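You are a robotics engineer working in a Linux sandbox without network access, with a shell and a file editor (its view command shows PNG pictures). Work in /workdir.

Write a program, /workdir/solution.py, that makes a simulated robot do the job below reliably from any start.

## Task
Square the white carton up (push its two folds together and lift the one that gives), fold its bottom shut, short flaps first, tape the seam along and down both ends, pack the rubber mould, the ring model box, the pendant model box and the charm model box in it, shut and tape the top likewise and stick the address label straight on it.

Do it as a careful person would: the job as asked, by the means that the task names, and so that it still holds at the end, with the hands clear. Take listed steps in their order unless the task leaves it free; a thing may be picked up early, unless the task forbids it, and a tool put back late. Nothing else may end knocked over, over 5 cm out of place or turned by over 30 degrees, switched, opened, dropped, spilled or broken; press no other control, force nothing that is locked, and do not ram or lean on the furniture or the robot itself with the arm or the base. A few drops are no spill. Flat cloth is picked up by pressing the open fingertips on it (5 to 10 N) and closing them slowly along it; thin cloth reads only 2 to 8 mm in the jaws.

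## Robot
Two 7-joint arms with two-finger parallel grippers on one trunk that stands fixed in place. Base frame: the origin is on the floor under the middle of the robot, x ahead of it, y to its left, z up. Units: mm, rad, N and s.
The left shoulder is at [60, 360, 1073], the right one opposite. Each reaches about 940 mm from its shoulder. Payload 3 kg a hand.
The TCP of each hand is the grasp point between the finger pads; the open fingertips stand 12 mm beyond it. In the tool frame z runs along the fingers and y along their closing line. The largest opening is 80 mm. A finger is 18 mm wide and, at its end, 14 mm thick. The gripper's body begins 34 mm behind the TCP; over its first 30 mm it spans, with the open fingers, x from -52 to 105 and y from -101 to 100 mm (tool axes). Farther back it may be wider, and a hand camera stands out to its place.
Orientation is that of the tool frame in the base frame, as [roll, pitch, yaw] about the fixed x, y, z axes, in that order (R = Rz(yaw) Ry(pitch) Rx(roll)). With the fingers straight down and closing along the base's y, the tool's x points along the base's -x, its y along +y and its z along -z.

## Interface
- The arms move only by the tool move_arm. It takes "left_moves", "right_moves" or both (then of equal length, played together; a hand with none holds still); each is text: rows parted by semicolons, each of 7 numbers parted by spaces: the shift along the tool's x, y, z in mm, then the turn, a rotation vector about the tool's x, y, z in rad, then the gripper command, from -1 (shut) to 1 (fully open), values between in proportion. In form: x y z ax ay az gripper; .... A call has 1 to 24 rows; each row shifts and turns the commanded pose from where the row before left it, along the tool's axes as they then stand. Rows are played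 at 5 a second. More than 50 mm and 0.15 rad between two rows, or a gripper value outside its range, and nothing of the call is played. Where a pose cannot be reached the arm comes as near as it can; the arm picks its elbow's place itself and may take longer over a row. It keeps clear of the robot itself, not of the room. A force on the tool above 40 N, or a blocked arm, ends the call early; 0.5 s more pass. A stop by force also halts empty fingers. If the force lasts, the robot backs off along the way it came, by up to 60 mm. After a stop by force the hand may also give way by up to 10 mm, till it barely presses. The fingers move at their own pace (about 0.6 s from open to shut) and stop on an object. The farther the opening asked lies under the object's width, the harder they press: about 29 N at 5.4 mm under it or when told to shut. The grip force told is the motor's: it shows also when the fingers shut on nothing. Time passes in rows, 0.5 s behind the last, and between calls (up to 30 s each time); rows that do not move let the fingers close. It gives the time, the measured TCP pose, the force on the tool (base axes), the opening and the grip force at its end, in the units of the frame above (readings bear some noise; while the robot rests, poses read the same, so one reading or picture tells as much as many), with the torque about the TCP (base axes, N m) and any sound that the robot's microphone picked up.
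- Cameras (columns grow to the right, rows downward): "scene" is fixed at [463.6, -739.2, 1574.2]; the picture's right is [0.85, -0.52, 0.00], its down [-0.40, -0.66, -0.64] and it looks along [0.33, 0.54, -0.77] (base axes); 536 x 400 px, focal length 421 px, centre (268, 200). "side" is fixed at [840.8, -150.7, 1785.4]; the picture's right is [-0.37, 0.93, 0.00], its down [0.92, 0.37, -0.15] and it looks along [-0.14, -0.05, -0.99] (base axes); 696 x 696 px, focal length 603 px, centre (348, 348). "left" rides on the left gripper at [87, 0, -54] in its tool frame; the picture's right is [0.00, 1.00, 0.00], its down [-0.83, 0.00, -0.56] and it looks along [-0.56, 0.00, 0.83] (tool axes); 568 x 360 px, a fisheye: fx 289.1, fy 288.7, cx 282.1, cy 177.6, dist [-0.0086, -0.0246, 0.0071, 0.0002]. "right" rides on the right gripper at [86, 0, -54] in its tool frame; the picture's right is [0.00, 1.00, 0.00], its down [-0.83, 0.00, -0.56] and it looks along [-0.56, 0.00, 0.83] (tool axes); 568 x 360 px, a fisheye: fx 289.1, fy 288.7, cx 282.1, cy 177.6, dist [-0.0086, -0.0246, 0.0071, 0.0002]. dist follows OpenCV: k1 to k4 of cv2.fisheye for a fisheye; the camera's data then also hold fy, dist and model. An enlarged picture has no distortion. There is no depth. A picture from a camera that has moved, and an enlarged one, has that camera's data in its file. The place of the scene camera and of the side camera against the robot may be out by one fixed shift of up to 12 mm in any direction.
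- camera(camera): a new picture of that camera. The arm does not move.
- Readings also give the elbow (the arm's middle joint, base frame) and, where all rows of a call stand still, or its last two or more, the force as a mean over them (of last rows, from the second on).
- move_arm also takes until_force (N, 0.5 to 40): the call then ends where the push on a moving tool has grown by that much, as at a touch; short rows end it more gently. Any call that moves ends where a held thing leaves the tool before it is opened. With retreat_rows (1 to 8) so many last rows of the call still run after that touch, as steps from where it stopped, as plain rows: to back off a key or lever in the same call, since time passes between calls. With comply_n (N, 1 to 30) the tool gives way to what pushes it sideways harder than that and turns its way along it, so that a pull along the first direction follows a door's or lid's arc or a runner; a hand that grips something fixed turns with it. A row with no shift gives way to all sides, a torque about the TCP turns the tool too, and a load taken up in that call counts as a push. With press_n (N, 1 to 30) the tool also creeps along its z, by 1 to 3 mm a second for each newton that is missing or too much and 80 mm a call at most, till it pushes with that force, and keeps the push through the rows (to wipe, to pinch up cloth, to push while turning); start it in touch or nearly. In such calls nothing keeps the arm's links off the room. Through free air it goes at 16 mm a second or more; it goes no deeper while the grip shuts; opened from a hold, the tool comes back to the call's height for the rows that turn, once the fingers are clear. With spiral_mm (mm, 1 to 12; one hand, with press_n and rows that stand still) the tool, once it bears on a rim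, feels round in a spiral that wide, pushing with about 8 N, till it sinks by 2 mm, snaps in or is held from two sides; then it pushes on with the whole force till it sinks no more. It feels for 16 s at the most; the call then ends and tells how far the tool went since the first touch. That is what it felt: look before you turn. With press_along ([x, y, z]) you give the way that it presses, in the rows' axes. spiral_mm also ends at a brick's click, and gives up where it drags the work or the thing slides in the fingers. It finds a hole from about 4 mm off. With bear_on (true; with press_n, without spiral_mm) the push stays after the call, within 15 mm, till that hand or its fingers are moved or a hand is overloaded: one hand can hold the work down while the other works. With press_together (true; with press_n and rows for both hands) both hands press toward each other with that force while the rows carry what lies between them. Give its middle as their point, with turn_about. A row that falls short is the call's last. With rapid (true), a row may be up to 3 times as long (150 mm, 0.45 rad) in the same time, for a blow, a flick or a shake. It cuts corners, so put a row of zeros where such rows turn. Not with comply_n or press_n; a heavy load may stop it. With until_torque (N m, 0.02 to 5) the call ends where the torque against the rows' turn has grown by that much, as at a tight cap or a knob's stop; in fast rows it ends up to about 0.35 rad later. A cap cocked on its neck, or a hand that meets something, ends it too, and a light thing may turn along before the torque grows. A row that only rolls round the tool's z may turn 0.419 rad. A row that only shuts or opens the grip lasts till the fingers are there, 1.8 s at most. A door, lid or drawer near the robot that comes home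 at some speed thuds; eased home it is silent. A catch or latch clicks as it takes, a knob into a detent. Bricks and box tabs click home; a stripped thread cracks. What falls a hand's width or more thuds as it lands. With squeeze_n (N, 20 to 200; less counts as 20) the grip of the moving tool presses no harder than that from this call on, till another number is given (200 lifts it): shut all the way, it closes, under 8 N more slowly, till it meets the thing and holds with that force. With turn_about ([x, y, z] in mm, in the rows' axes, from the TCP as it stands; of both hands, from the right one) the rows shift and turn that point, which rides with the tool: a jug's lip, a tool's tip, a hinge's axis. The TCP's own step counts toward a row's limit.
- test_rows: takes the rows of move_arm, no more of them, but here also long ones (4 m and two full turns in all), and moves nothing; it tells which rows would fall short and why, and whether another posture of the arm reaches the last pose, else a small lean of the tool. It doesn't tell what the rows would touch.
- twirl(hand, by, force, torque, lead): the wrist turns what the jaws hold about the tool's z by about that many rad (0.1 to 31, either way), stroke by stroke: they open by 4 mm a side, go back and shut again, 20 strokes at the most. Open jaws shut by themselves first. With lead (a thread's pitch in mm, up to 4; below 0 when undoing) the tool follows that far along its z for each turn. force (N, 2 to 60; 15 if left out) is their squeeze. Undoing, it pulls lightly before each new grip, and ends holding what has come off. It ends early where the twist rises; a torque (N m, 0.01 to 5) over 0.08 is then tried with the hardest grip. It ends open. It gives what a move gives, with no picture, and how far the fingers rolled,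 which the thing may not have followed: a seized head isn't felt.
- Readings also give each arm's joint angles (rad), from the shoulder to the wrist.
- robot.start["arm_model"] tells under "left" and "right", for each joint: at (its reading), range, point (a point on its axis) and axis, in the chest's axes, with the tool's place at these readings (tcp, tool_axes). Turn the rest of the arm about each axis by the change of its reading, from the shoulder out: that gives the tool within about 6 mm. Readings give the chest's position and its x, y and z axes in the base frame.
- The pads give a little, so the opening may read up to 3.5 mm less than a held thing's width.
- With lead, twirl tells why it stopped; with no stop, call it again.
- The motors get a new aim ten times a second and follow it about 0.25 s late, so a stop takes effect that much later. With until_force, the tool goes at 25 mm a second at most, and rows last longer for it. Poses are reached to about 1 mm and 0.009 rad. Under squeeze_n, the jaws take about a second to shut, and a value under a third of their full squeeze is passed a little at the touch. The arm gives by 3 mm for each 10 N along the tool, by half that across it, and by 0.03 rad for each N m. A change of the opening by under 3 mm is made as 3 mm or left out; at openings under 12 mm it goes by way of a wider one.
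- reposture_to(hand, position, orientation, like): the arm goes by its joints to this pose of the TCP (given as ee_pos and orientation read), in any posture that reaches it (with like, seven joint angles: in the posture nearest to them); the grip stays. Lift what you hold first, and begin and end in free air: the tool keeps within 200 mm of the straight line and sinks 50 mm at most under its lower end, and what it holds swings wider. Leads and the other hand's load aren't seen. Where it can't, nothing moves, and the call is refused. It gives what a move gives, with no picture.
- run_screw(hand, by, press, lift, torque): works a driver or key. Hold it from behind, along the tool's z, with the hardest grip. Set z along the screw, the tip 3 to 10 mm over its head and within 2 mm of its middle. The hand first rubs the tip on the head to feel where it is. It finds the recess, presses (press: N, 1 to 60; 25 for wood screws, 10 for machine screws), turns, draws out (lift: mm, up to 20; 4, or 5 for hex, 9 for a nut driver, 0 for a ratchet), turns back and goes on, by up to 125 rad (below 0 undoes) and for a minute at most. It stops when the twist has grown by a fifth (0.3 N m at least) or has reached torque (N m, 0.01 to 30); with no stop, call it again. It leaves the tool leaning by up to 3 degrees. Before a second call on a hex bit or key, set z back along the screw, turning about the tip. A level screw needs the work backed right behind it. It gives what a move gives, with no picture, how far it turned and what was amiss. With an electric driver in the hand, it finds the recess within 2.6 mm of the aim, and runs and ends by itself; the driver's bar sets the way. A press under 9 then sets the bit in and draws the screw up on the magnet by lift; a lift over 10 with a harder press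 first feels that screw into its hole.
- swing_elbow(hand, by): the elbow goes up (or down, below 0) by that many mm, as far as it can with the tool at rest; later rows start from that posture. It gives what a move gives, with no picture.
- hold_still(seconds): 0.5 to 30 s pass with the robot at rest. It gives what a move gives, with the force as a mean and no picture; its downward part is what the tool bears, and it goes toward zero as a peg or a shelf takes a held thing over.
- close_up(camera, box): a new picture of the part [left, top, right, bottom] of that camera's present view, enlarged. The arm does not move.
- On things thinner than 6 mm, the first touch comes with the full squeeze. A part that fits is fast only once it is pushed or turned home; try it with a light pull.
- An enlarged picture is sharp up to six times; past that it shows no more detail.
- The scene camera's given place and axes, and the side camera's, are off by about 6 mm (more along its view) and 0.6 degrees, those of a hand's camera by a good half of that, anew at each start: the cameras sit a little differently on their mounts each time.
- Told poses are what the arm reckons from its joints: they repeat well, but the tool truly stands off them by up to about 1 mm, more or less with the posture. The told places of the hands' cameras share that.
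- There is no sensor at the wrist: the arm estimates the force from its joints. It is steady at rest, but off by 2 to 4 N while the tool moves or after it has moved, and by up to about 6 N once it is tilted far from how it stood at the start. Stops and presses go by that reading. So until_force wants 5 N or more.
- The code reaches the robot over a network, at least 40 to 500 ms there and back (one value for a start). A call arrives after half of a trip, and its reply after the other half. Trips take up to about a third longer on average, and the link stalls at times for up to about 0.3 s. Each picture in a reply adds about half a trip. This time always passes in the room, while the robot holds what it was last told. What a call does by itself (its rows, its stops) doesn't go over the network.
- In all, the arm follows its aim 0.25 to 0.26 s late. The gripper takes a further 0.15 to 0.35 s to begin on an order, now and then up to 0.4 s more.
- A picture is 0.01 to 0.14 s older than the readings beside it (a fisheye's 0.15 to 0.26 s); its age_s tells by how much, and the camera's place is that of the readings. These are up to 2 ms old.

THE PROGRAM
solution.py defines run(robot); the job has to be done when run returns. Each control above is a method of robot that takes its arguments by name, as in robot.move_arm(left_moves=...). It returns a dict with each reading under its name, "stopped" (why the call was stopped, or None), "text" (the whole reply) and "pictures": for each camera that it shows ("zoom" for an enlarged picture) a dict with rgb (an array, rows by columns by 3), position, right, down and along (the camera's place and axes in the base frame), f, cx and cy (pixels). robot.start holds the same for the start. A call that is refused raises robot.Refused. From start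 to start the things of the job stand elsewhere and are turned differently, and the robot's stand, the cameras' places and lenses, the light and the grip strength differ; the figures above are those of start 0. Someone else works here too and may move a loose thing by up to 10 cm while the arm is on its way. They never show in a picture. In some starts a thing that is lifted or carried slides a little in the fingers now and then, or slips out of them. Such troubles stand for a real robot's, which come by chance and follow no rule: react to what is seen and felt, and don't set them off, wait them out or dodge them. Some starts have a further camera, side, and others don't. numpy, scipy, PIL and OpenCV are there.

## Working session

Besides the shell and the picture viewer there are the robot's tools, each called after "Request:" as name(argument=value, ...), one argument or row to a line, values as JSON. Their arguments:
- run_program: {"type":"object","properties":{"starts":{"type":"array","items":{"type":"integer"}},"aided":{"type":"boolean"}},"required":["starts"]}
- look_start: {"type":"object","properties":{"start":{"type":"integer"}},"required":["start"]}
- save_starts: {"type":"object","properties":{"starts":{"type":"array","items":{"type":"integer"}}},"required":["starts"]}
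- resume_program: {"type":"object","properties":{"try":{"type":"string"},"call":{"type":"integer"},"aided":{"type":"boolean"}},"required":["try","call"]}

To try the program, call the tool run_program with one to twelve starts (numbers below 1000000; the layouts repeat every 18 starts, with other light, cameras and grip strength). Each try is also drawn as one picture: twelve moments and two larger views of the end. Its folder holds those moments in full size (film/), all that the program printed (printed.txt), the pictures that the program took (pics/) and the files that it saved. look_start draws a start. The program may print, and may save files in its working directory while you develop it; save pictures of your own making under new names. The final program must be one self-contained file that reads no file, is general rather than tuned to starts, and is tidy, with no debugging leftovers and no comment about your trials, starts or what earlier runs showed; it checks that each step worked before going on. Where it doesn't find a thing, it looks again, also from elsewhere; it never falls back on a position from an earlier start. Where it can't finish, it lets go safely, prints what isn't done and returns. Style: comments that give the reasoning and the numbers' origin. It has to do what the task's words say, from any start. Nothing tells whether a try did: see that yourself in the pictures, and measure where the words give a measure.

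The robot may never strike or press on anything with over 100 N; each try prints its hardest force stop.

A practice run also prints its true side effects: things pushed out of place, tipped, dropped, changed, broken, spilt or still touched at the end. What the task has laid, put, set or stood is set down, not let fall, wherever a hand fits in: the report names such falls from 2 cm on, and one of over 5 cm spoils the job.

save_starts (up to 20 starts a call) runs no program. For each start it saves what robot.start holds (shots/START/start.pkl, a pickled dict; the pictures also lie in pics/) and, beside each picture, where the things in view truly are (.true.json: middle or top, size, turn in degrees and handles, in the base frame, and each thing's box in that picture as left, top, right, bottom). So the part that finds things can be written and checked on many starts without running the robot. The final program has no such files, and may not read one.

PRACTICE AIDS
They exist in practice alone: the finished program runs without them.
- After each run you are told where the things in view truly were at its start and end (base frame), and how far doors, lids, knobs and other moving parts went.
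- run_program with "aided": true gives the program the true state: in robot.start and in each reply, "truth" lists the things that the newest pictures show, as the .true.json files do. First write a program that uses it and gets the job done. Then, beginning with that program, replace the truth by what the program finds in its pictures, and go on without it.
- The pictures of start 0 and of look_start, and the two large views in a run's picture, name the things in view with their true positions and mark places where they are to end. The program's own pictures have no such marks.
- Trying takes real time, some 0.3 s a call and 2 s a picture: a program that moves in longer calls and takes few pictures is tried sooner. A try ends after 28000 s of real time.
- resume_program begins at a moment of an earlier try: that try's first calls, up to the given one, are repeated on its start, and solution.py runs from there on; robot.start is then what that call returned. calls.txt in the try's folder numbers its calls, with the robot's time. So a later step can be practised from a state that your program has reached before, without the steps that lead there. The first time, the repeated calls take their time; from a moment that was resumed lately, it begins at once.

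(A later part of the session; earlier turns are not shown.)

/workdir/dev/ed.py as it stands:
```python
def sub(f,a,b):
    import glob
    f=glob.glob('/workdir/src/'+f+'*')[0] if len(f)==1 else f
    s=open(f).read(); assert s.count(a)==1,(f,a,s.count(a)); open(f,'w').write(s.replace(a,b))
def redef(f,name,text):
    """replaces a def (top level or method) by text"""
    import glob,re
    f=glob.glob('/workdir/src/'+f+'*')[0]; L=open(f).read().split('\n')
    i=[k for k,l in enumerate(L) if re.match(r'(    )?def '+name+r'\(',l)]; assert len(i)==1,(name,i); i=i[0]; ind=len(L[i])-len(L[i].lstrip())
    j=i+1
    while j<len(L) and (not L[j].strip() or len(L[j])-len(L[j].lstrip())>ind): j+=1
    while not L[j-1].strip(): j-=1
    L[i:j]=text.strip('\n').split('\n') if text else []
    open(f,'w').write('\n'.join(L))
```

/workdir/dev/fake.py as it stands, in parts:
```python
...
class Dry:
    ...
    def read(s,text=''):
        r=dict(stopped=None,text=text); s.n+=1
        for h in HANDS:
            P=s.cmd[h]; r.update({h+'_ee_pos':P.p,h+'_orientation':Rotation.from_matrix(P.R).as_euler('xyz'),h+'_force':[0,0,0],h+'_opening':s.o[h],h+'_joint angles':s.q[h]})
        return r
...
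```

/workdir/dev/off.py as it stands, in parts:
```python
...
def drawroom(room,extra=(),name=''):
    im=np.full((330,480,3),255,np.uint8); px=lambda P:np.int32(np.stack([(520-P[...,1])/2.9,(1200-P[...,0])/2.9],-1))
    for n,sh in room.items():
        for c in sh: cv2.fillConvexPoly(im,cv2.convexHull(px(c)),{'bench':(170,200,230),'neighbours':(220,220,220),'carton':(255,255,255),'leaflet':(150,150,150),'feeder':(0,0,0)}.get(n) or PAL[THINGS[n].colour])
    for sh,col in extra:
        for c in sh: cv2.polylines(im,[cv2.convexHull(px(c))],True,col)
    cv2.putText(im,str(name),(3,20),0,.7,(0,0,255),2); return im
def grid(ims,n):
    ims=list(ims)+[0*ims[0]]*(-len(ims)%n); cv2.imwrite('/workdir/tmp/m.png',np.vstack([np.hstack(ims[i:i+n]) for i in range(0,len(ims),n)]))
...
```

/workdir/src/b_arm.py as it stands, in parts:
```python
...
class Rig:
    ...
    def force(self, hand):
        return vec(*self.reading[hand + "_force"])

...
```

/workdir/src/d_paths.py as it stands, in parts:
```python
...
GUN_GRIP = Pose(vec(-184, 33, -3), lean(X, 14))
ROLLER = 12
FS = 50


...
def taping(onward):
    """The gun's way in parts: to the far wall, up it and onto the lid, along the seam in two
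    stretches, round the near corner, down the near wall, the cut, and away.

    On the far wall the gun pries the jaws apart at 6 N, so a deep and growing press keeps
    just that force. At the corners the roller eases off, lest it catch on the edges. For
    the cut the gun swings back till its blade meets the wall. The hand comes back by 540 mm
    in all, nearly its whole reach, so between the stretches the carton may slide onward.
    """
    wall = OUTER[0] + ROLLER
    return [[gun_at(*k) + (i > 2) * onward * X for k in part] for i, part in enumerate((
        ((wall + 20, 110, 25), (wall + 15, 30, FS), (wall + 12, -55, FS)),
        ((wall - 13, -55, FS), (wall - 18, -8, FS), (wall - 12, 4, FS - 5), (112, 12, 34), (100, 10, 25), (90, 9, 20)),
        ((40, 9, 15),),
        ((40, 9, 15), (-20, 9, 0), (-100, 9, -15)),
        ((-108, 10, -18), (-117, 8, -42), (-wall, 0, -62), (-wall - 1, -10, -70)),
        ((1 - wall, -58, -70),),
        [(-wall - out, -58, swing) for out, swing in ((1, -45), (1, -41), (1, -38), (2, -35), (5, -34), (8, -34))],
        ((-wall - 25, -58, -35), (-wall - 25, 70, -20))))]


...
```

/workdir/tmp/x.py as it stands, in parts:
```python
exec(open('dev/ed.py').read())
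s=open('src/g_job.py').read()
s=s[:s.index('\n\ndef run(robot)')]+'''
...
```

```bash
cd /workdir && cat dev/mk.sh dev/dbg.py dev/e1.py dev/sum.sh dev/dry.sh; cat tmp/s1.py tmp/s2.py; cat dev/fake.py; cat dev/off.py
```

```text
#!/bin/bash
# usage: mk.sh [run-prefix step]  -> builds solution.py with debug hooks (dev/e1.py may override); prints the call to resume from
cd /workdir; cat src/*.py dev/armdata.py dev/dbg.py dev/e1.py > solution.py
python3 - "$@" <<'P' 
import sys,glob,pickle,zlib,base64
ck=None
if len(sys.argv)>2:
    f=glob.glob(f'runs/{sys.argv[1]}*/ck_{int(sys.argv[2]):02d}.pkl'); f=sorted(f,key=len)[0]; raw=open(f,'rb').read(); ck=base64.b64encode(zlib.compress(raw)).decode(); print(f,'call',pickle.loads(raw)['n'])
open('solution.py','a').write('\nCK=%r\n'%ck)
P
python3 -m py_compile solution.py
# ---- development hooks (never part of the final program)
import builtins, pickle, time, traceback
np.set_printoptions(suppress=True,linewidth=200,precision=2)
def print(*a):
    with open('log.txt','a') as f: builtins.print(*a,file=f)
DBG={'n':0,'truth':{},'hop':False}
_note=Rig.note
def note(s,r):
    _note(s,r)
    if r.get('heard'): print('   heard',r['heard'])
    if r['stopped'] and 'as was asked' not in r['stopped']: print('   STOP',r['stopped'][:150])
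    for k,v in r.items():
        if 'out of reach' in k: print('   !',k,v)
Rig.note=note
_hop=Rig.hop
def hop(s,h,q):
    was=s.joints(h); t=s.reading['time']; d=np.abs(q-s.joints(h)).max(); ok=_hop(s,h,q); e=np.abs(q-s.joints(h)).max()
    if not ok or e>0.3 or DBG['hop'] or s.reading['time']-t>6: print('   hop',h,ok,'d%.2f err %.2f %.1fs'%(d,e,s.reading['time']-t),q,was,s.reading['text'][:s.reading['text'].find('time')][:200] if s.reading['time']-t>6 else '')
    return ok
Rig.hop=hop
_init=Rig.__init__
def init(s,robot):
    if 'arm_model' not in robot.start:
        r=robot.hold_still(seconds=0.5); pics=robot.start.get('pictures'); robot.start.update(r); robot.start.update(ARM); robot.start['pictures']=pics
    _init(s,robot); DBG['rig']=s
    for h in HANDS:
        if s.reading[h+'_finger_force']>15: s.jaws[h]=0
Rig.__init__=init
def st(tag,hs=HANDS):
    s=DBG['rig']; print(tag,'t=%.0f'%s.reading['time'],' | '.join('%s p%s F%s o%.1f'%(h[0],s.pose(h).p.round(1),s.force(h),s.opening(h)) for h in hs))
def tr(tag='',more=(),T=None):
    T={t['name']:t for t in (T or DBG['rig'].reading.get('truth') or [])}; DBG['truth'].update(T); o=[]
    for n,t in sorted(T.items()):
        if 'now' in t and 'carton' in n:
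            if abs(t['now'])>.5 and 'back wall' not in n and not ('right wall' in n and 'white carton left wall' in T): o.append(''.join(w[0] for w in n.replace('back','K').split()[2:])+'=%g'%(round(t['now'],1 if 'wall' in n else 0)+0))
        elif n=='white carton' or any(m in n for m in more): o.append('%s %s y%s t%s'%(n.split()[-1 if n=='white carton' else 0],[int(x) for x in t.get('centre',t.get('top'))],t['yaw'],t.get('tilt')))
    print('  T',tag,' '.join(o)); return DBG['truth']
def dproj(c,P):
    d=np.asarray(P,float)-c['position']; x,y,z=d@c['right'],d@c['down'],d@c['along']
    if c.get('model')=='fisheye':
        r=np.hypot(x,y)+1e-9; t=np.arctan2(r,z)
        return np.stack([c['cx']+c['f']*t*x/r,c['cy']+c['fy']*t*y/r],-1)
    return np.stack([c['cx']+c['f']*x/z,c['cy']+c['f']*y/z],-1)
def snap(cam,name=None,P=None,rad=220,more=()):
    robot=DBG['rig'].robot; r=robot.camera(camera=cam); p=r['pictures'][cam]; T=r.get('truth')
    if P is not None:
        uv=dproj(p,P); k=rad/norm(P-p['position'])*p['f']; H,W=p['rgb'].shape[:2]
        try: p=robot.close_up(camera=cam,box=[int(max(0,uv[0]-k)),int(max(0,uv[1]-k)),int(min(W,uv[0]+k)),int(min(H,uv[1]+k))])['pictures']['zoom']
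        except Exception as e: print('zoom',e)
    if name:
        im=p['rgb'][:,:,::-1]; DBG['n']+=1; name='v%02d_%s'%(DBG['n'],name)
        cv2.imwrite(name+'.png',im[::-1,::-1] if cam in HANDS else im); pickle.dump(dict(p,poses={h:(DBG['rig'].pose(h).p,DBG['rig'].pose(h).R) for h in HANDS},truth=T),open(name+'.pkl','wb'))
    return tr(name or '',more,T) if T else None
def campose(pos,target,right):
    al=unit(target-pos); r=unit(right-al*(right@al)); R=np.column_stack([r,np.cross(al,r),al])@np.array([[0,1,0],[-0.828,0,-0.561],[-0.561,0,0.828]])
    R=Rotation.from_matrix(R).as_matrix(); return Pose(pos-R@[86.5,0,-54],R)
def truecarton(up):
    T=DBG['truth']; c=vec(*T['white carton']['centre']); a=T['white carton']['yaw']; u=turn(Z,a)@X; w=np.cross(Z,u)*-up
    th=[t['now'] for n,t in T.items() if n.endswith(('left wall','right wall'))]; th=th[0] if th else 90
    m=c+76.75*(u*cos(th)+w*sin(th)); return spot(m[0],m[1],740,wrap(a+30,180)-30)
CONSTS=[OPEN,SHUT,ERECTING,FLIPPING,FILLING,ADDRESSING,*SEALING]
def plain(o):
    if isinstance(o,Pose): return ('@P',o.p,o.R)
    for i,w in enumerate(CONSTS):
        if o is w: return ('@C',i,0)
    if isinstance(o,tuple): return ('@T',[plain(v) for v in o],0)
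    if isinstance(o,dict): return {k:plain(v) for k,v in o.items()}
    if isinstance(o,list): return [plain(v) for v in o]
    return o
def unplain(o):
    if isinstance(o,tuple) and len(o)==3 and isinstance(o[0],str) and o[0]=='@P': return Pose(o[1],o[2])
    if isinstance(o,tuple) and len(o)==3 and isinstance(o[0],str): return CONSTS[o[1]] if o[0]=='@C' else tuple(unplain(o[1]))
    if isinstance(o,dict): return {k:unplain(v) for k,v in o.items()}
    if isinstance(o,list): return [unplain(v) for v in o]
    return o
SKIP={'robot','arms','reading','rig','eyes','planner','steps'}
def parts(job): return dict(job=job,rig=job.rig,eyes=job.eyes)
class Counted:
    def __init__(s,robot,n): s._r=robot; s.n=n; s.start=robot.start; s.Refused=robot.Refused
    def __getattr__(s,k):
        f=getattr(s._r,k)
        def g(**a):
            r=f(**a); s.n+=1; return r
        return g
_site=Planner.site
def site(s,*a):
    t=time.time(); w,r=_site(s,*a); print('  site',r.p.round(),round(r.yaw),'same' if r is a[0] else '',np.round(getattr(s,'last',[0]),2),'%.0fs'%(time.time()-t)); return w,r
Planner.site=site
_shoot=Eyes.shoot
def shoot(s,h):
    r=s.rig.robot; got={}
    class R:
        def camera(_,**k): got.update(r.camera(**k)); return got
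    s.rig.robot=R()
    try: p=_shoot(s,h)
    finally: s.rig.robot=r
    T=got.get('truth') or []; DBG['truth'].update({t['name']:t for t in T}); DBG['last']=T
    for hand,(n,g) in DBG['job'].held.items():
        for t in T:
            if t['name'].endswith(n):
                b=THINGS[n].bulk.reshape(-1,3); print('  INHAND',n.split()[0],((s.rig.pose(hand)@g.inverse()).inverse()@vec(*t['centre'])-(b.min(0)+b.max(0))/2).round())
    if KEEP: pickle.dump(dict(got['pictures'][h],hand=h,truth=T,reading={k:v for k,v in s.rig.reading.items() if k not in('pictures','truth')},eyes=plain({k:v for k,v in vars(s).items() if k not in SKIP}),room=s.rig.room,load=s.rig.load),open('shot_%04d.pkl'%r.n,'wb'))
    return p
Eyes.shoot=shoot
_fit=fit; SH=[]
def fit(*a):
    r=_fit(*a); SH.append(int(100*r[1])); return r
_rec=Eyes.recognise
def recognise(s,n,*a,**k):
    SH.clear(); was=s.places.get(n); r=_rec(s,n,*a,**k); t=DBG['truth'].get({'carton':'white carton'}.get(n,n))
    if 'leaflet' in s.rig.room and len(a[0])<8 or r is None: print('  see',n.split()[0],'#%d'%s.rig.robot.n,r and '%s %.1f'%(r.p.round(1),r.yaw),'moved %.1f %.1f'%tuple(r.gap(was)*(1,57.3)) if r and was else '','q%d/%d'%(max(SH+[0]),len(SH)),*(('sk%.1f'%s.skew,s.upper.round(),truestate()) if n=='carton' and s.skew else ()),'true %s %s'%(t['centre'],t['yaw']) if t and n!='carton' else '')
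    return r
Eyes.recognise=recognise
KEEP=True; UNTIL=99
def after(job): pass
def run(robot):
    import base64,zlib
    ck=pickle.loads(zlib.decompress(base64.b64decode(CK))) if CK else dict(i=0,n=0,state={})
    robot=Counted(robot,ck['n'])
    try:
        job=Job(robot); DBG['job']=job
        for k,v in ck['state'].items(): vars(parts(job)[k]).update(unplain(v))
        for i,(name,step) in list(enumerate(job.steps))[ck['i']:UNTIL]:
            t=time.time(); print('==',i,name,'#%d'%robot.n,'t=%.0f'%job.rig.reading['time']); DBG['oops']=0
            if not job.attempt(step): job.leave_off(); print('GAVE UP',name); return
            pickle.dump(dict(i=i+1,n=robot.n,state={k:plain({a:b for a,b in vars(o).items() if a not in SKIP}) for k,o in parts(job).items()}),open('ck_%02d.pkl'%(i+1),'wb'))
        UNTIL<99 or job.leave_off(); after(job); print('DONE #%d'%robot.n,'t=%.0f'%job.rig.reading['time'])
    except Enough: print('ENOUGH')
    except Exception: print('#%d'%robot.n,''.join(l for l in traceback.format_exc().splitlines(True) if '^^' not in l and 'File' not in l)[-900:]); st('fail'); snap('scene','fail',DBG['job'].eyes.places['carton'].p if 'carton' in DBG['job'].eyes.places else None,350)

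def truestate():
    T={t['name']:t for t in DBG.get('last',[])}; W={n.split()[2]:t for n,t in T.items() if n.endswith(' wall')}
    if not T: return ''
    if 'white carton' in T: W['front']=T['white carton']
    c=[(vec(*W[a]['centre'])+W[b]['centre'])/2 for a,b in (('left','right'),('front','back')) if a in W and b in W]
    return 'TRUE %s y%s sk%s %s'%((np.mean(c,0).round(1) if c else None),T.get('white carton',{}).get('yaw'),[t['now'] for n,t in W.items() if n in('left','right')][:1],' '.join(''.join(w[0] for w in n.replace('back','K').split()[2:4])+str(round(t['now'])) for n,t in sorted(T.items()) if n.endswith('flap') and abs(t['now'])>.9))

def gr(tag):
    rig=DBG['rig']; c=DBG['job'].carton; f=lambda P:c.inverse()@P@GUN_GRIP.inverse(); a,m=f(rig.aim['right']),f(rig.pose('right'))
    print(tag,'aim',(a.p-LID*Z).round(),'dev',(m.p-a.p).round(1),'sw %.0f'%np.degrees(np.arctan2(-m.R[0,0],-m.R[2,0])),'F',(rig.force('right')@c.R).round(1),'o%.1f'%rig.opening('right'),'L',(rig.force('left')@c.R).round())

class Enough(BaseException): pass
OOPS=3
def oops():
    import sys
    job=DBG['job']; print('OOPS #%d'%job.rig.robot.n,sys.exc_info()[0].__name__,'/'.join('%s'%f.name for f in traceback.extract_tb(sys.exc_info()[2])[1:])); st('fail')
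    snap('scene','fail',job.eyes.places['carton'].p if 'carton' in job.eyes.places else None,350); DBG['oops']+=1
    if DBG['oops']>=OOPS: raise Enough
UNTIL=4
def after(job):
    rig,eyes=job.rig,job.eyes
    job.pick("right", "gun", lambda: [HANDLE], 60, 200)
    rig.travel("right", job.carton @ sparse(sum(taping(0)[:3], [])), beside=job.carton @ holding_long_flaps())
    job.confirm([eyes.look("left", job.carton.p + 60 * Z, job.carton.yaw - 50, 400, 55)]); print(DBG['truth']['red tape gun'])
    c=job.carton; job.take_stand({"left": holding_long_flaps()}, 70); rig.go("left", c @ holding_long_flaps()[1:], step=12)
    w=OUTER[0]+ROLLER
    rig.go('right',c@[gun_at(w+20,110,25),gun_at(w+15,30,25)],step=20)
    for s in (10,20,28,34,38,44,50):
        rig.go('right',c@gun_at(w+12,-55,s),step=20); f0=rig.force('right'); l0=rig.force('left'); rig.sounds.clear()
        for k in ((w-13,-55,s),(w-16,-25,s)):
            rig.go('right',c@gun_at(*k),step=7); print(s,((rig.force('right')-f0)@c.R).round(1),((rig.force('left')-l0)@c.R).round(1),rig.opening('right'))
        if rig.heard('rip'): break
        rig.go('right',c@gun_at(w+12,-25,s),step=20)
#!/bin/bash
# usage: sum.sh run -> steps reached, troubles and surprises of each start
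cd /workdir; for d in runs/$1*; do echo "# $d $(grep '^==' $d/log.txt | tail -1)"; awk '/^==/{s=$2} /^Trouble|^OOPS|STOP|DONE|GAVE|ENOUGH|Traceback|thud|   ! /{print s": "$0} /see .* None/{print s": "$0} /moved/{for(i=1;i<NF;i++) if($i=="moved" && ($(i+1)>18||$(i+2)>6)) print s": "$0}' $d/log.txt | cut -c1-${CUT:-150} | head -${HEAD:-14}; done; date
#!/bin/bash
cd /workdir; export OMP_NUM_THREADS=1; echo "$@" | xargs -n1 -P2 python3 dev/fake.py 2>&1 | sort -n | sed 's/\[ */[/g; s/  */ /g'
import sys
sys.argv,A=sys.argv[:1],sys.argv[1:]
exec(open('/workdir/dev/fake.py').read())
FS=int(A[0]); W=[sealing(o) for o in (70,140,200,260)]
for L in map(int,A[1:]):
    job=Job(Dry()); rig,e=job.rig,job.eyes; rig.room,e.places,(e.front,e.right,e.left)=state(L); e.top=740
    out=[]
    for w in W:
        try: _,r=job.planner.site(spot(500,-200,790,-100),carton_shape(SHUT,OPEN),[w],[]); out.append('%d:%d,%d,%d e%d r%d'%(w.onward,*r.p[:2],r.yaw,*100*vec(*job.planner.last[:2])))
        except Trouble: out.append('-')
    builtins.print(FS,L,round(e.front),out,flush=True)
import sys
sys.argv,A=sys.argv[:1],sys.argv[1:]
exec(open('/workdir/dev/fake.py').read())
FS=int(A[0]); z=int(A[1])
job=Job(Dry()); rig,e=job.rig,job.eyes; rig.room,e.places,(e.front,e.right,e.left)=state(7); e.top=740; P=job.planner
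shape=carton_shape(SHUT if z<800 else OPEN,OPEN); out=''
for o in (0,70):
    w=sealing(o); balls=np.vstack([filled(shape),w.balls]); out+='FS%d z%d onward %d\n'%(FS,z,o)
    for yaw in range(-66,-17,8):
        x=528+30+85*cos(yaw)-50*sin(yaw); sites=[spot(x,y,z,yaw) for y in range(-420,-59,60)]
        room=P.gaps(sites,balls,FIXED).min(0)
        es=[rig.arms[h].postures([s@path for s in sites],rig.obstacles('carton',*GOODS),32,work=path[0].inverse()@[*shape,*(() if k else w.beside)])[1] for k,(h,path) in enumerate(w.paths)]
        out+='%d x%d '%(yaw,x)+' '.join('%d/%d/%d'%(max(100*a,-9),max(100*b,-9),max(r,-9)) for a,b,r in zip(es[0],np.min(es[1:],0),room))+'\n'
builtins.print(out)
"""kinematics-only dry run of the whole job: python3 dev/fake.py layouts..."""
import sys,builtins,traceback
exec(open('/workdir/dev/off.py').read())
LOG=[]
def print(*a): LOG.append(' '.join(map(str,a)))
def st(*a): pass
snap=tr=gr=st
class Dry:
    class Refused(Exception): pass
    def __init__(s):
        s.start=START; s.q={h:vec(*START[h+'_joint angles']) for h in HANDS}; s.cmd={h:s.fk(h) for h in HANDS}; s.o=dict.fromkeys(HANDS,80.); s.n=0; s.worst=(1,'')
        s.start=dict(START,**s.read())
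    def fk(s,h): p,R=ARMS[h].forward(s.q[h][None])[:2]; return Pose(p[0],R[0])
    def read(s,text=''):
        r=dict(stopped=None,text=text); s.n+=1
        for h in HANDS:
            P=s.cmd[h]; r.update({h+'_ee_pos':P.p,h+'_orientation':Rotation.from_matrix(P.R).as_euler('xyz'),h+'_force':[0,0,0],h+'_opening':s.o[h],h+'_joint angles':s.q[h]})
        return r
    def move_arm(s,**k):
        text=''; rig=s.job.rig; rows={h:[vec(*map(float,r.split())) for r in k[h+'_moves'].split(';')] for h in HANDS if h+'_moves' in k}
        for i in range(len(list(rows.values())[0])):
            for h in rows:
                r=rows[h][i]; s.cmd[h]=P=s.cmd[h]@Pose(r[:3],Rotation.from_rotvec(r[3:6]).as_matrix()); o=40*(r[6]+1)
                if o>0: s.o[h]=o; s.shut=getattr(s,'shut',set())-{h}
                elif h not in getattr(s,'shut',()):
                    s.o[h]=0; s.shut|={h}
                    for n in ['gun',*GOODS]:
                        if n in rig.room and distances(P.p[None],rig.room[n])[0]<8: s.o[h]=np.ptp(s.job.eyes.places[n]@THINGS[n].shape@P.R[:,1])
                q,e=ARMS[h].follow(s.q[h][None],P.p[None],P.R[None],6); s.q[h]=q[0]
                if e[0]<s.worst[0]: s.worst=(round(e[0],2),h[0]+':'+where())
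                if e[0]<=-1: text+=h+' hand out of'; s.cmd[h]=s.fk(h)
            a,b=[ARMS[h].balls(s.q[h][None])[0] for h in HANDS]; g=(norm(a[:,None,:3]-b[:,:3])-a[:,None,3]-b[:,3]).min()
            if g<s.near[0] and 'fold_long' not in where(): s.near=(round(g),where())
            for h,B in zip(HANDS,(a,b)):
                for n in ['leaflet','feeder','gun','neighbours',*GOODS]:
                    if n in rig.room and distances(s.cmd[h].p[None],rig.room[n])[0]>30:
                        g=clearance(B,rig.room[n])
                        if g<s.hit[0] and not (n=='feeder' and 'take_label' in where()): s.hit=(round(float(g)),n.split()[0],where())
        return s.read(text)
    def reposture_to(s,hand,like,**k): s.q[hand]=vec(*like); s.cmd[hand]=s.fk(hand); return s.read()
def where(): return '/'.join([f.name for f in traceback.extract_stack() if hasattr(Job,f.name) and f.name[0]!='_'][-2:])
def state(L):
    fs=[f for f in sorted(glob.glob('/workdir/runs/*/ck_01.pkl')) if int(f.split('start')[1].split('/')[0].split('_')[0])%18==L and f.split('/')[3]>'080']
    if fs: c=pickle.load(open(fs[-1],'rb'))['state']; e=unplain(c['eyes']); return c['rig']['room'],e['places'],(e['front'],e['right'],e['left'])
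    r,e,_=world(L); return r.room,e.places,(e.front,e.right,e.left)
_check=check
def check(w,c):
    if 'between the hands' not in c and 'label' not in c: _check(w,c)
shown=lambda *a:np.ones(1); locate=lambda s,g,*a:(g,1)
def dry(N,verbose=False):
    rng=np.random.default_rng(N); LOG.clear()
    robot=Dry(); robot.near=robot.hit=(99,''); job=robot.job=Job(robot); rig,e=job.rig,job.eyes; rig.room,e.places,(e.front,e.right,e.left)=state(N%18); e.top=740
    e.shoot=lambda h:1; e.flap=lambda k,p:e.upper[k]; e.taped=e.sees_packed=lambda *a:True
    def rec(n,p):
        P=e.places[n]; k=1 if n=='carton' else .4; return e.place(n,Pose(P.p+k*vec(*rng.normal(0,1.5,2),0),turn(Z,k*rng.normal(0,.5))@P.R))
    e.recognise=rec
    def touch(h,by,force=6): rig.shift(h,by-10*unit(by),step=20); return rig.pose(h)
    def bear(h,f,along=-Z,most=20): rig.shift(h,.6*f*along); return .6*f*along
    rig.touch,rig.bear=touch,bear
    _site=job.planner.site
    def site(*a): w,r=_site(*a); print('site','same' if r is a[0] else '%d,%d,%d'%(*r.p[:2],r.yaw),('+%d '%w.onward)*(w.onward>0)+'e%d;'%(100*job.planner.last[0])); return w,r
    job.planner.site=site; t=time.time(); res='ok'
    try:
        for name,step in job.steps[1:]: step()
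    except Trouble as x: res='FAIL %s: %s @%s'%(name,x,'/'.join(f.name for f in traceback.extract_tb(x.__traceback__)[1:]))
    builtins.print(N,res,'%ds'%(time.time()-t),'n%d'%robot.n,'ease',*robot.worst,'arms',*robot.near,'hit',*robot.hit,'|',' '.join(l[5:] if l[0]=='s' else l.split()[1][:3]+('!' if 'True' in l else '') for l in LOG if l.startswith(('site','  aside'))),flush=True)
    return job
if __name__=='__main__':
    for N in sys.argv[1:]: job=dry(int(N))
import glob,pickle,time
exec(''.join(open(f).read() for f in sorted(glob.glob('/workdir/src/*.py'))))
np.set_printoptions(suppress=True,linewidth=200,precision=2)
START=pickle.load(open('/workdir/shots/13/start.pkl','rb'))
ARMS={h:Arm(START,h) for h in HANDS}
TABLE=boxes((365,1200,-1500,1500,0,740))[0]
def rate(h,paths,tries=48,blocks=None):
    return ARMS[h].postures(subdivide(paths,50,.2),blocks or [TABLE],tries)
SURV=(0,2,3,5,6,7,9,10,12,14)
def truth(s):
    import json
    T={t['name']:t for f in glob.glob(f'/workdir/shots/{s%18}/pics/*.true.json') for t in json.load(open(f))['things']}
    if s%18==7: T['white carton']=dict(centre=[744,-300,742],yaw=-127)
    return T
PAL={'bench':(40,70,110),'white':(255,255,255),'dark':(60,60,60),'green':(0,200,0),'red':(0,0,255),'blue':(255,60,0),'amber':(0,200,255)}
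def classes(p): return np.uint8(sum(p.colours[k][...,None]*np.array(v) for k,v in PAL.items())*p.seen[...,None])

class Fake:
    class Refused(Exception): pass
    def __init__(s): s.start=START
def replay(f):
    """runs Eyes.survey on saved pictures"""
    D=pickle.load(open(f,'rb')); robot=Fake(); rig=Rig(robot); eyes=Eyes(rig); T={}
    def look_round(h):
        out=[]
        for d in D:
            if d['hand']==h:
                rig.reading=d['reading']; robot.camera=lambda camera:{'pictures':{h:d}}; out.append(eyes.shoot(h)); T.update({t['name']:t for t in d['truth'] or []})
        return out
    eyes.look_round=look_round; rig.park=rig.shift=lambda *a,**k:0; rig.travel=lambda h,*p:p[0]; rig.touch=lambda *a:Pose(vec(0,0,752.5))
    eyes.survey(); return eyes,T
def drawroom(room,extra=(),name=''):
    im=np.full((330,480,3),255,np.uint8); px=lambda P:np.int32(np.stack([(520-P[...,1])/2.9,(1200-P[...,0])/2.9],-1))
    for n,sh in room.items():
        for c in sh: cv2.fillConvexPoly(im,cv2.convexHull(px(c)),{'bench':(170,200,230),'neighbours':(220,220,220),'carton':(255,255,255),'leaflet':(150,150,150),'feeder':(0,0,0)}.get(n) or PAL[THINGS[n].colour])
    for sh,col in extra:
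        for c in sh: cv2.polylines(im,[cv2.convexHull(px(c))],True,col)
    cv2.putText(im,str(name),(3,20),0,.7,(0,0,255),2); return im
def grid(ims,n):
    ims=list(ims)+[0*ims[0]]*(-len(ims)%n); cv2.imwrite('/workdir/tmp/m.png',np.vstack([np.hstack(ims[i:i+n]) for i in range(0,len(ims),n)]))
def overlay(p,shapes,im=None):
    im=p.rgb[:,:,::-1].copy() if im is None else im; im=np.uint8(im*(0.5+0.5*p.seen[...,None]))
    for sh in shapes: cv2.drawContours(im,cv2.findContours(np.uint8(p.outline(sh)),cv2.RETR_EXTERNAL,1)[0],-1,(255,0,255))
    return im[::-1,::-1]
def world(s):
    d=pickle.load(open(f'/workdir/tmp/rooms/{s}.pkl','rb')); rig=Rig(Fake()); e=Eyes(rig); rig.room=d['room']; e.places={n:Pose(*v) for n,v in d['places'].items()}; e.front,e.right,e.left=d['edges']; e.top=740
    return rig,e,Planner(rig,e)
def unplain(o):
    if isinstance(o,tuple) and len(o)==3 and isinstance(o[0],str) and o[0]=='@P': return Pose(o[1],o[2])
    if isinstance(o,tuple) and len(o)==3 and isinstance(o[0],str): return [OPEN,SHUT,ERECTING,FLIPPING,FILLING,ADDRESSING,*SEALING][o[1]] if o[0]=='@C' else tuple(unplain(o[1]))
    if isinstance(o,dict): return {k:unplain(v) for k,v in o.items()}
    if isinstance(o,list): return [unplain(v) for v in o]
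    return o
def shots(run,*ns):
    """rebuilds eyes and pictures from saved shots (call numbers; all if none)"""
    d=sorted(glob.glob(f'/workdir/runs/{run}*'),key=len)[0]; out=[]
    for f in [f'{d}/shot_{n:04d}.pkl' for n in ns] or sorted(glob.glob(d+'/shot_*')):
        s=pickle.load(open(f,'rb')); robot=Fake(); rig=Rig(robot); e=Eyes(rig); vars(e).update(unplain(s['eyes'])); rig.room=s['room']; rig.reading=s['reading']; rig.load=s['load']
        robot.camera=lambda camera:{'pictures':{camera:s}}; p=e.shoot(s['hand']); p.truth={t['name']:t for t in s['truth']}; p.n=int(f[-8:-4]); p.eyes=e; out.append(p)
    return e,out
def half(im,k=.6): return cv2.resize(im,None,fx=k,fy=k,interpolation=cv2.INTER_AREA)
def marks(p,shape,colour=None,im=None,k=1,crop=True):
    im=np.uint8(255*(p.rgb[:,:,::-1]/255.)**.7*(0.5+0.5*p.seen[...,None])); u,n,st=p.edges(shape,colour,2); q=p.project(rim(shape)[0][u])
    im=cv2.resize(im,None,fx=2,fy=2)
    for a,ok in zip(q,st.max(1)>.35): cv2.circle(im,tuple(np.int32(2*a+1)),1,(0,255,0) if ok else (0,0,255),-1)
    if len(q):
        c=(q.min(0)+q.max(0)); r=np.ptp(q,axis=0).max()+40; im=cv2.getRectSubPix(im,(int(2*r),int(2*r)),tuple(map(float,c)))
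    return cv2.resize(im[::-1,::-1],(int(400*k),)*2,interpolation=cv2.INTER_AREA)
def truestate(T,near):
    """true centre, yaw, skew, flap angles by name"""
    W={n.split()[2]:t for n,t in T.items() if n.endswith(' wall')}
    if 'white carton' in T: W['front']=T['white carton']
    c=[(vec(*W[a]['centre'])+W[b]['centre'])/2 for a,b in (('left','right'),('front','back')) if a in W and b in W]
    return (np.mean(c,0).round(1) if c else None),T.get('white carton',{}).get('yaw'),[t['now'] for n,t in W.items() if n in('left','right')][:1],{''.join(w[0] for w in n.replace('back','K').split()[2:4]):round(t['now']) for n,t in T.items() if n.endswith('flap') and abs(t['now'])>.9}
_fit=fit; SH=[]
def fit(*a):
    r=_fit(*a); SH.append(int(100*r[1])); return r
```

```bash
cd /workdir && cp -r src bak/src_c11a && cat runs/088*/log.txt | tail -20; export OMP_NUM_THREADS=1; (python3 tmp/s1.py 20 7 3 10 & python3 tmp/s1.py 30 7 3 10; wait)
```

```text
  see gun #269 [ 570.5 -512.   739.7] -2.1 moved 1.2 0.2 q94/1 
picked t=466 r p[ 614.2 -513.3  894.6] F[-1.5 -0.1 -3.3] o22.1
  INHAND gun [-2.  0. -1.]
  see carton #282 [ 580.9 -133.4  863.7] -26.0 moved 1.6 0.2 q93/1 sk88.9 [88. 34. 88. 45.] TRUE [ 581.8 -131.8  864. ] y-26.0 sk[88.8] Kb38 fb45 lb88 rb87 
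{'name': 'red tape gun', 'centre': [803.0, -240.0, 1131.0], 'size': [307.0, 125.0, 58.0], 'yaw': 148.0, 'tilt': 92, 'foot_top_z': [965.0, 1298.0], 'handles': [[823.0, -254.0, 1223.0]]}
10 [3.4 1.3 0. ] [-0.1  0.  -0.1] 22.7
   heard rip
10 [ 3.3 -0.1 -0.4] [-0.7  0.2  0.4] 23.0
DONE #291 t=494
30 7 528 ['70:657,-140,-23 e10 r18', '-', '-', '-']
20 7 528 ['70:657,-160,-17 e12 r19', '-', '-', '-']
30 3 335 ['70:510,-200,-17 e9 r25', '140:500,-260,11 e19 r25', '200:480,-220,0 e20 r21', '260:435,-200,0 e5 r5']
20 3 335 ['70:555,-220,5 e13 r20', '140:530,-200,5 e22 r22', '200:480,-220,0 e20 r21', '260:435,-200,0 e5 r5']
30 10 332 ['70:510,-200,-17 e9 r25', '140:500,-260,11 e19 r20', '200:462,-220,11 e18 r19', '260:432,-180,0 e4 r4']
20 10 332 ['70:555,-220,5 e12 r12', '140:515,-240,11 e20 r25', '200:462,-220,11 e18 r19', '260:432,-180,0 e4 r4']
```

```bash
cd /workdir && : > dev/e1.py && python3 - <<'P'
exec(open('dev/ed.py').read())
sub('d','ROLLER = 12\nFS = 50\n','ROLLER = 12\n')
sub('d','''        ((wall + 20, 110, 25), (wall + 15, 30, FS), (wall + 12, -55, FS)),
        ((wall - 13, -55, FS), (wall - 18, -8, FS), (wall - 12, 4, FS - 5), (112, 12, 34), (100, 10, 25), (90, 9, 20)),''',
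'''        ((wall + 20, 110, 25), (wall + 15, 30, 25), (wall + 12, -55, 25)),
        ((wall - 13, -55, 25), (wall - 18, -8, 25), (wall - 12, 4, 25), (110, 12, 25), (100, 10, 23), (90, 9, 20)),''')
sub('d','''    On the far wall the gun pries the jaws apart at 6 N, so a deep and growing press keeps
    just that force.''','''    On the far wall the gun pries the jaws apart at 3 to 6 N, so a deep and growing press keeps
    just that force.''')
P
cat runs/087_start25/log.txt | cut -c1-200 | head -50; echo; grep -n "" runs/087_start19/log.txt | cut -c1-170 | tail -45
```

```text
== 0 find the things #0 t=0
  see feeder #37 None  q26/4 
Trouble: the feeder was not found
OOPS #37 Trouble survey/furnish
fail t=45 l p[ 420.   379.3 1180.1] F[ 0.1 -0.3 -1.6] o80.0 | r p[ 615.9 -485.7 1143.5] F[-1.3 -2.  -0.9] o80.0
  T v01_fail rw=2
   hop right True d0.59 err 0.01 11.7s [-0.21 -0.17 -0.23  2.01  0.07  1.32 -1.15] [-0.01  0.04 -0.27  1.84  0.2   1.3  -1.74] 
   hop right True d0.50 err 0.02 15.4s [ 0.13  0.29 -0.43  2.01  0.39  0.94 -1.32] [ 0.1  -0.12 -0.31  2.01  0.15  1.29 -1.83] 
== 1 square the carton up #82 t=122
  site [ 628. -300.  739.] -102  [0.02 0.05 0.08 0.  ] 10s
   hop right True d0.45 err 0.01 14.1s [ 0.05  0.04 -0.53  2.12  0.14  1.03 -0.59] [ 0.23  0.49 -0.64  2.07  0.44  0.71 -0.7 ] 
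  see pendant #89 [630.6 -89.5 739.3] 5.2 moved 2.1 0.2 q90/1 true [630.0, -89.0, 755.0] 5.0
picked t=153 l p[630.5 -89.4 894.1] F[-0.1  0.1 -1.4] o46.6
  aside pendant model box False 15.0 135
  see pendant #101 [621.  191.3 739.3] 5.7 moved 1.6 0.2 q90/1 true [621.0, 191.0, 755.0] 5.0
  see carton #108 [ 696.3 -356.5  739.3] -127.1 moved 1.6 0.2 q93/1 
  see carton #116 [ 633.5 -304.3  739.3] -106.8 moved 7.4 4.8 q80/5 
  see carton #119 [ 632.8 -304.8  739.3] -107.0 moved 0.9 0.2 q93/1 
  see carton #127 [ 631.4 -301.2  739.3] -103.8 moved 4.1 1.8 q92/1 
Trouble: the left arm cannot reach its work
OOPS #132 Trouble erect/square/take_stand/travel
fail t=207 l p[ 420.1  379.6 1180.3] F[-0.8  0.  -1.6] o49.7 | r p[ 584.1 -493.8  863.8] F[ 0.  -1.2  0.5] o50.0
  T v02_fail carton [651, -231, 742] y-104.0 t0 rw=2
  see carton #139 [ 631.3 -300.5  739.3] -103.8 moved 0.8 0.0 q90/1 
  see gun #142 [ 724.5 -691.7  739.3] 11.8 moved 5.5 0.8 q95/1 
  see feeder #146 [894.9 -76.8 739.3] -18.2 moved 3.0 0.3 q93/1 
  see rubber #149 [749.4 -81.2 739.3] -16.6 moved 2.8 0.1 q90/1 true [749.0, -81.0, 750.0] -107.0
  see ring #152 [776.  105.4 739.3] -109.0 moved 2.2 0.2 q86/1 true [775.0, 105.0, 758.0] -19.0
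  see pendant #155 [620.  190.7 739.3] 5.5 moved 1.1 0.2 q90/1 true [621.0, 191.0, 755.0] 5.0
  see charm #158 [788.7  15.7 739.3] 91.4 moved 2.5 1.4 q88/1 true [788.0, 15.0, 755.0] 92.0
  site [ 628. -300.  739.] -102  [0.02 0.03 0.04 0.  ] 10s
Trouble: the left arm cannot reach its work
OOPS #158 Trouble erect/square/take_stand/travel
fail t=241 l p[ 695.4   17.5 1064.2] F[-0.2  0.3 -1. ] o49.7 | r p[ 628.7 -688.5 1064.8] F[ 0.2 -2.  -1. ] o50.0
  T v03_fail carton [651, -231, 742] y-104.0 t0 lw=2
   hop right True d0.69 err 0.01 12.4s [-0.02 -0.18  0.14  2.28  0.03  1.05  0.1 ] [-0.26  0.36 -0.31  1.61  0.11  1.2  -0.59] 
  see carton #163 [ 631.4 -300.7  739.3] -103.8 moved 0.3 0.0 q90/1 
  see gun #166 [ 724.1 -692.1  739.3] 11.7 moved 0.6 0.2 q95/1 
  see feeder #169 [894.9 -77.1 739.3] -18.3 moved 0.3 0.0 q91/1 
  see rubber #172 [749.2 -81.3 739.3] -16.5 moved 0.2 0.1 q87/1 true [749.0, -81.0, 750.0] -107.0
  see ring #175 [776.2 105.5 739.3] -109.6 moved 0.2 0.6 q86/1 true [775.0, 105.0, 758.0] -19.0
  see pendant #178 [620.  190.7 739.3] 5.6 moved 0.1 0.1 q90/1 true [621.0, 191.0, 755.0] 5.0
  see charm #181 [788.6  15.2 739.3] 91.8 moved 0.5 0.3 q88/1 true [788.0, 15.0, 755.0] 92.0
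  site [ 628. -300.  739.] -102  [0.02 0.03 0.04 0.  ] 10s
Trouble: the left arm cannot reach its work
OOPS #181 Trouble erect/square/take_stand/travel
fail t=272 l p[ 696.7   16.5 1064.4] F[-0.6 -0.4 -1.1] o49.7 | r p[ 632.1 -693.  1063.9] F[-1.8 -2.  -0.9] o50.0
  T v04_fail carton [651, -231, 742] y-104.0 t0 lw=2
ENOUGH

122:  see rubber #490 [820.1 114.7 739.9] -29.4 moved 77.3 0.8 q89/2 true [821.0, 116.0, 750.0] 61.0
123:Trouble: there is no room to grasp the rubber mould
124:OOPS #490 Trouble <lambda>/pack/set_aside/pick/hover/check
125:fail t=840 l p[772.7 181.7 855.8] F[ 0.6 -0.4  1. ] o79.6 | r p[ 419.7 -620.8 1179.3] F[ 0.   0.2 -1. ] o40.4
126:  T v01_fail carton [561, -212, 790] y156.0 t90 Kbf=90 lbf=90 lw=88.3
127:  see carton #496 [ 593.9 -139.8  789.6] -22.8 moved 6.1 1.3 q91/1 sk91.1 [ 2.  0. -2. -0.] TRUE [ 590.  -140.2  790. ] y156.0 sk[88.3] ft-1 rb90 
128:  see gun #499 [ 624.4 -667.5  739.9] 14.7 moved 0.7 0.1 q95/1 
129:  see feeder #504 [751.5   8.  739.9] -8.8 moved 0.5 0.1 q92/1 
130:  see rubber #507 [822.8 116.6 739.9] -29.1 moved 3.3 0.3 q89/1 true [821.0, 116.0, 750.0] 61.0
131:  see ring #510 [805.5 233.4 739.9] -139.3 moved 0.2 0.2 q87/1 true [803.0, 233.0, 758.0] -139.0
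132:  see pendant #513 [504.2 247.6 739.9] -1.8 moved 0.4 0.2 q90/1 true [503.0, 248.0, 755.0] 178.0
133:  see charm #516 [600.5 251.  739.9] -64.5 moved 0.2 0.6 q88/1 true [598.0, 251.0, 755.0] 115.0
134:  site [ 594. -140.  790.] -23 same [0.25 0.25 0.   0.  ] 4s
135:  see ring #522 [805.2 234.6 739.9] -138.9 moved 1.2 0.4 q86/1 true [803.0, 233.0, 758.0] -139.0
136:picked t=888 l p[804.8 234.7 901. ] F[ 0.8 -1.4 -0.7] o51.2
137:  aside ring model box False 15.0 108
138:  see ring #535 [520.8 128.6 739.9] -139.6 moved 1.6 0.2 q86/1 true [519.0, 127.0, 758.0] -140.0
139:  see charm #540 [598.8 249.2 739.9] -65.5 moved 2.5 1.0 q88/1 true [598.0, 251.0, 755.0] 115.0
140:picked t=917 l p[598.  249.3 895.9] F[ 0.9 -1.6  0.3] o43.6
141:  aside charm model box False 15.0 106
142:  see charm #552 [619.5 230.3 739.9] -64.9 moved 0.6 0.4 q88/1 true [619.0, 232.0, 755.0] 116.0
143:  see pendant #558 [505.2 248.2 739.9] -2.1 moved 1.2 0.3 q90/1 true [503.0, 248.0, 755.0] 178.0
144:picked t=945 l p[505.1 248.7 895.7] F[-0.4 -1.1  0. ] o46.4
145:  aside pendant model box False 15.0 53
146:  see pendant #570 [641.5 110.1 739.9] -1.8 moved 1.5 0.0 q90/1 true [639.0, 110.0, 755.0] 178.0
147:Trouble: there is no room to grasp the rubber mould
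148:OOPS #570 Trouble <lambda>/pack/set_aside/pick/hover/check
149:fail t=958 l p[593.6 111.8 865.1] F[ 0.  -0.2 -0.1] o80.0 | r p[ 420.4 -620.3 1180.3] F[ 0.3  1.2 -0.2] o40.4
150:  T v02_fail carton [561, -212, 790] y156.0 t90 Kbf=90 lbf=90 rbf=90 rw=88.3
151:  see carton #576 [ 593.8 -139.8  789.6] -22.8 moved 0.1 0.0 q91/1 sk91.1 [ 1. -0. -2. -1.] TRUE [ 590.  -140.5  790. ] y156.0 sk[88.3] Kb90 ft-1 rb90 
152:  see gun #579 [ 624.8 -666.7  739.9] 14.8 moved 0.9 0.1 q95/1 
153:  see feeder #582 [751.3   8.  739.9] -8.8 moved 0.2 0.1 q92/1 
154:  see rubber #585 [822.8 116.8 739.9] -29.0 moved 0.1 0.2 q90/1 true [821.0, 116.0, 750.0] 61.0
155:  see ring #588 [520.2 127.9 739.9] -140.2 moved 0.9 0.6 q90/1 true [519.0, 127.0, 758.0] -140.0
156:  see pendant #591 [641.3 110.4 739.9] -1.8 moved 0.3 0.1 q90/1 true [639.0, 110.0, 755.0] 178.0
157:  see charm #594 [621.1 232.7 739.9] -64.1 moved 2.9 0.8 q88/1 true [619.0, 232.0, 755.0] 116.0
158:  site [ 594. -140.  790.] -23 same [0.25 0.25 0.   0.  ] 4s
159:   hop right True d0.61 err 0.08 6.4s [-1.68  0.13  1.14  2.06 -0.24  1.36 -0.47] [-1.93  0.74  1.62  1.95 -0.77  1.35 -0.04] 
160:  see pendant #601 [641.3 110.5 739.9] -1.8 moved 0.1 0.1 q90/1 true [639.0, 110.0, 755.0] 178.0
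161:   STOP stopped in row 4 (left hand): the held thing left the tool; the commanded pose is now the measured one
162:Trouble: stopped in row 4 (left hand): the held thing left the tool; the commanded pose is now the measured one
163:OOPS #605 Trouble <lambda>/pack/set_aside/set_aside/pick/shift/go/move
164:fail t=1003 l p[641.4 110.2 847.6] F[ 0.6 -1.2 -1.7] o34.4 | r p[ 420.  -620.4 1180.5] F[1.6 0.9 0.8] o40.4
165:  T v03_fail carton [561, -212, 790] y156.0 t90 Kbf=90 lbf=90 rbf=90 rw=88.3
166:ENOUGH
```

```bash
cd /workdir && cat > tmp/a1.py <<'P'
exec(open('/workdir/dev/off.py').read())
ims=[]
for r in ('087_start25','087_start19'):
    f=sorted(glob.glob(f'runs/{r}/shot_*'))[-1]; s=pickle.load(open(f,'rb')); ims.append(cv2.resize(drawroom(s['room'],name=r),None,fx=1.3,fy=1.3))
for r in ('087_start25','087_start19'):
    f=sorted(glob.glob(f'runs/{r}/v*fail.png'))[-1]; ims.append(cv2.resize(cv2.imread(f),ims[0].shape[1::-1]))
grid(ims,2)
P
python3 tmp/a1.py
```

```text
(no output)
```

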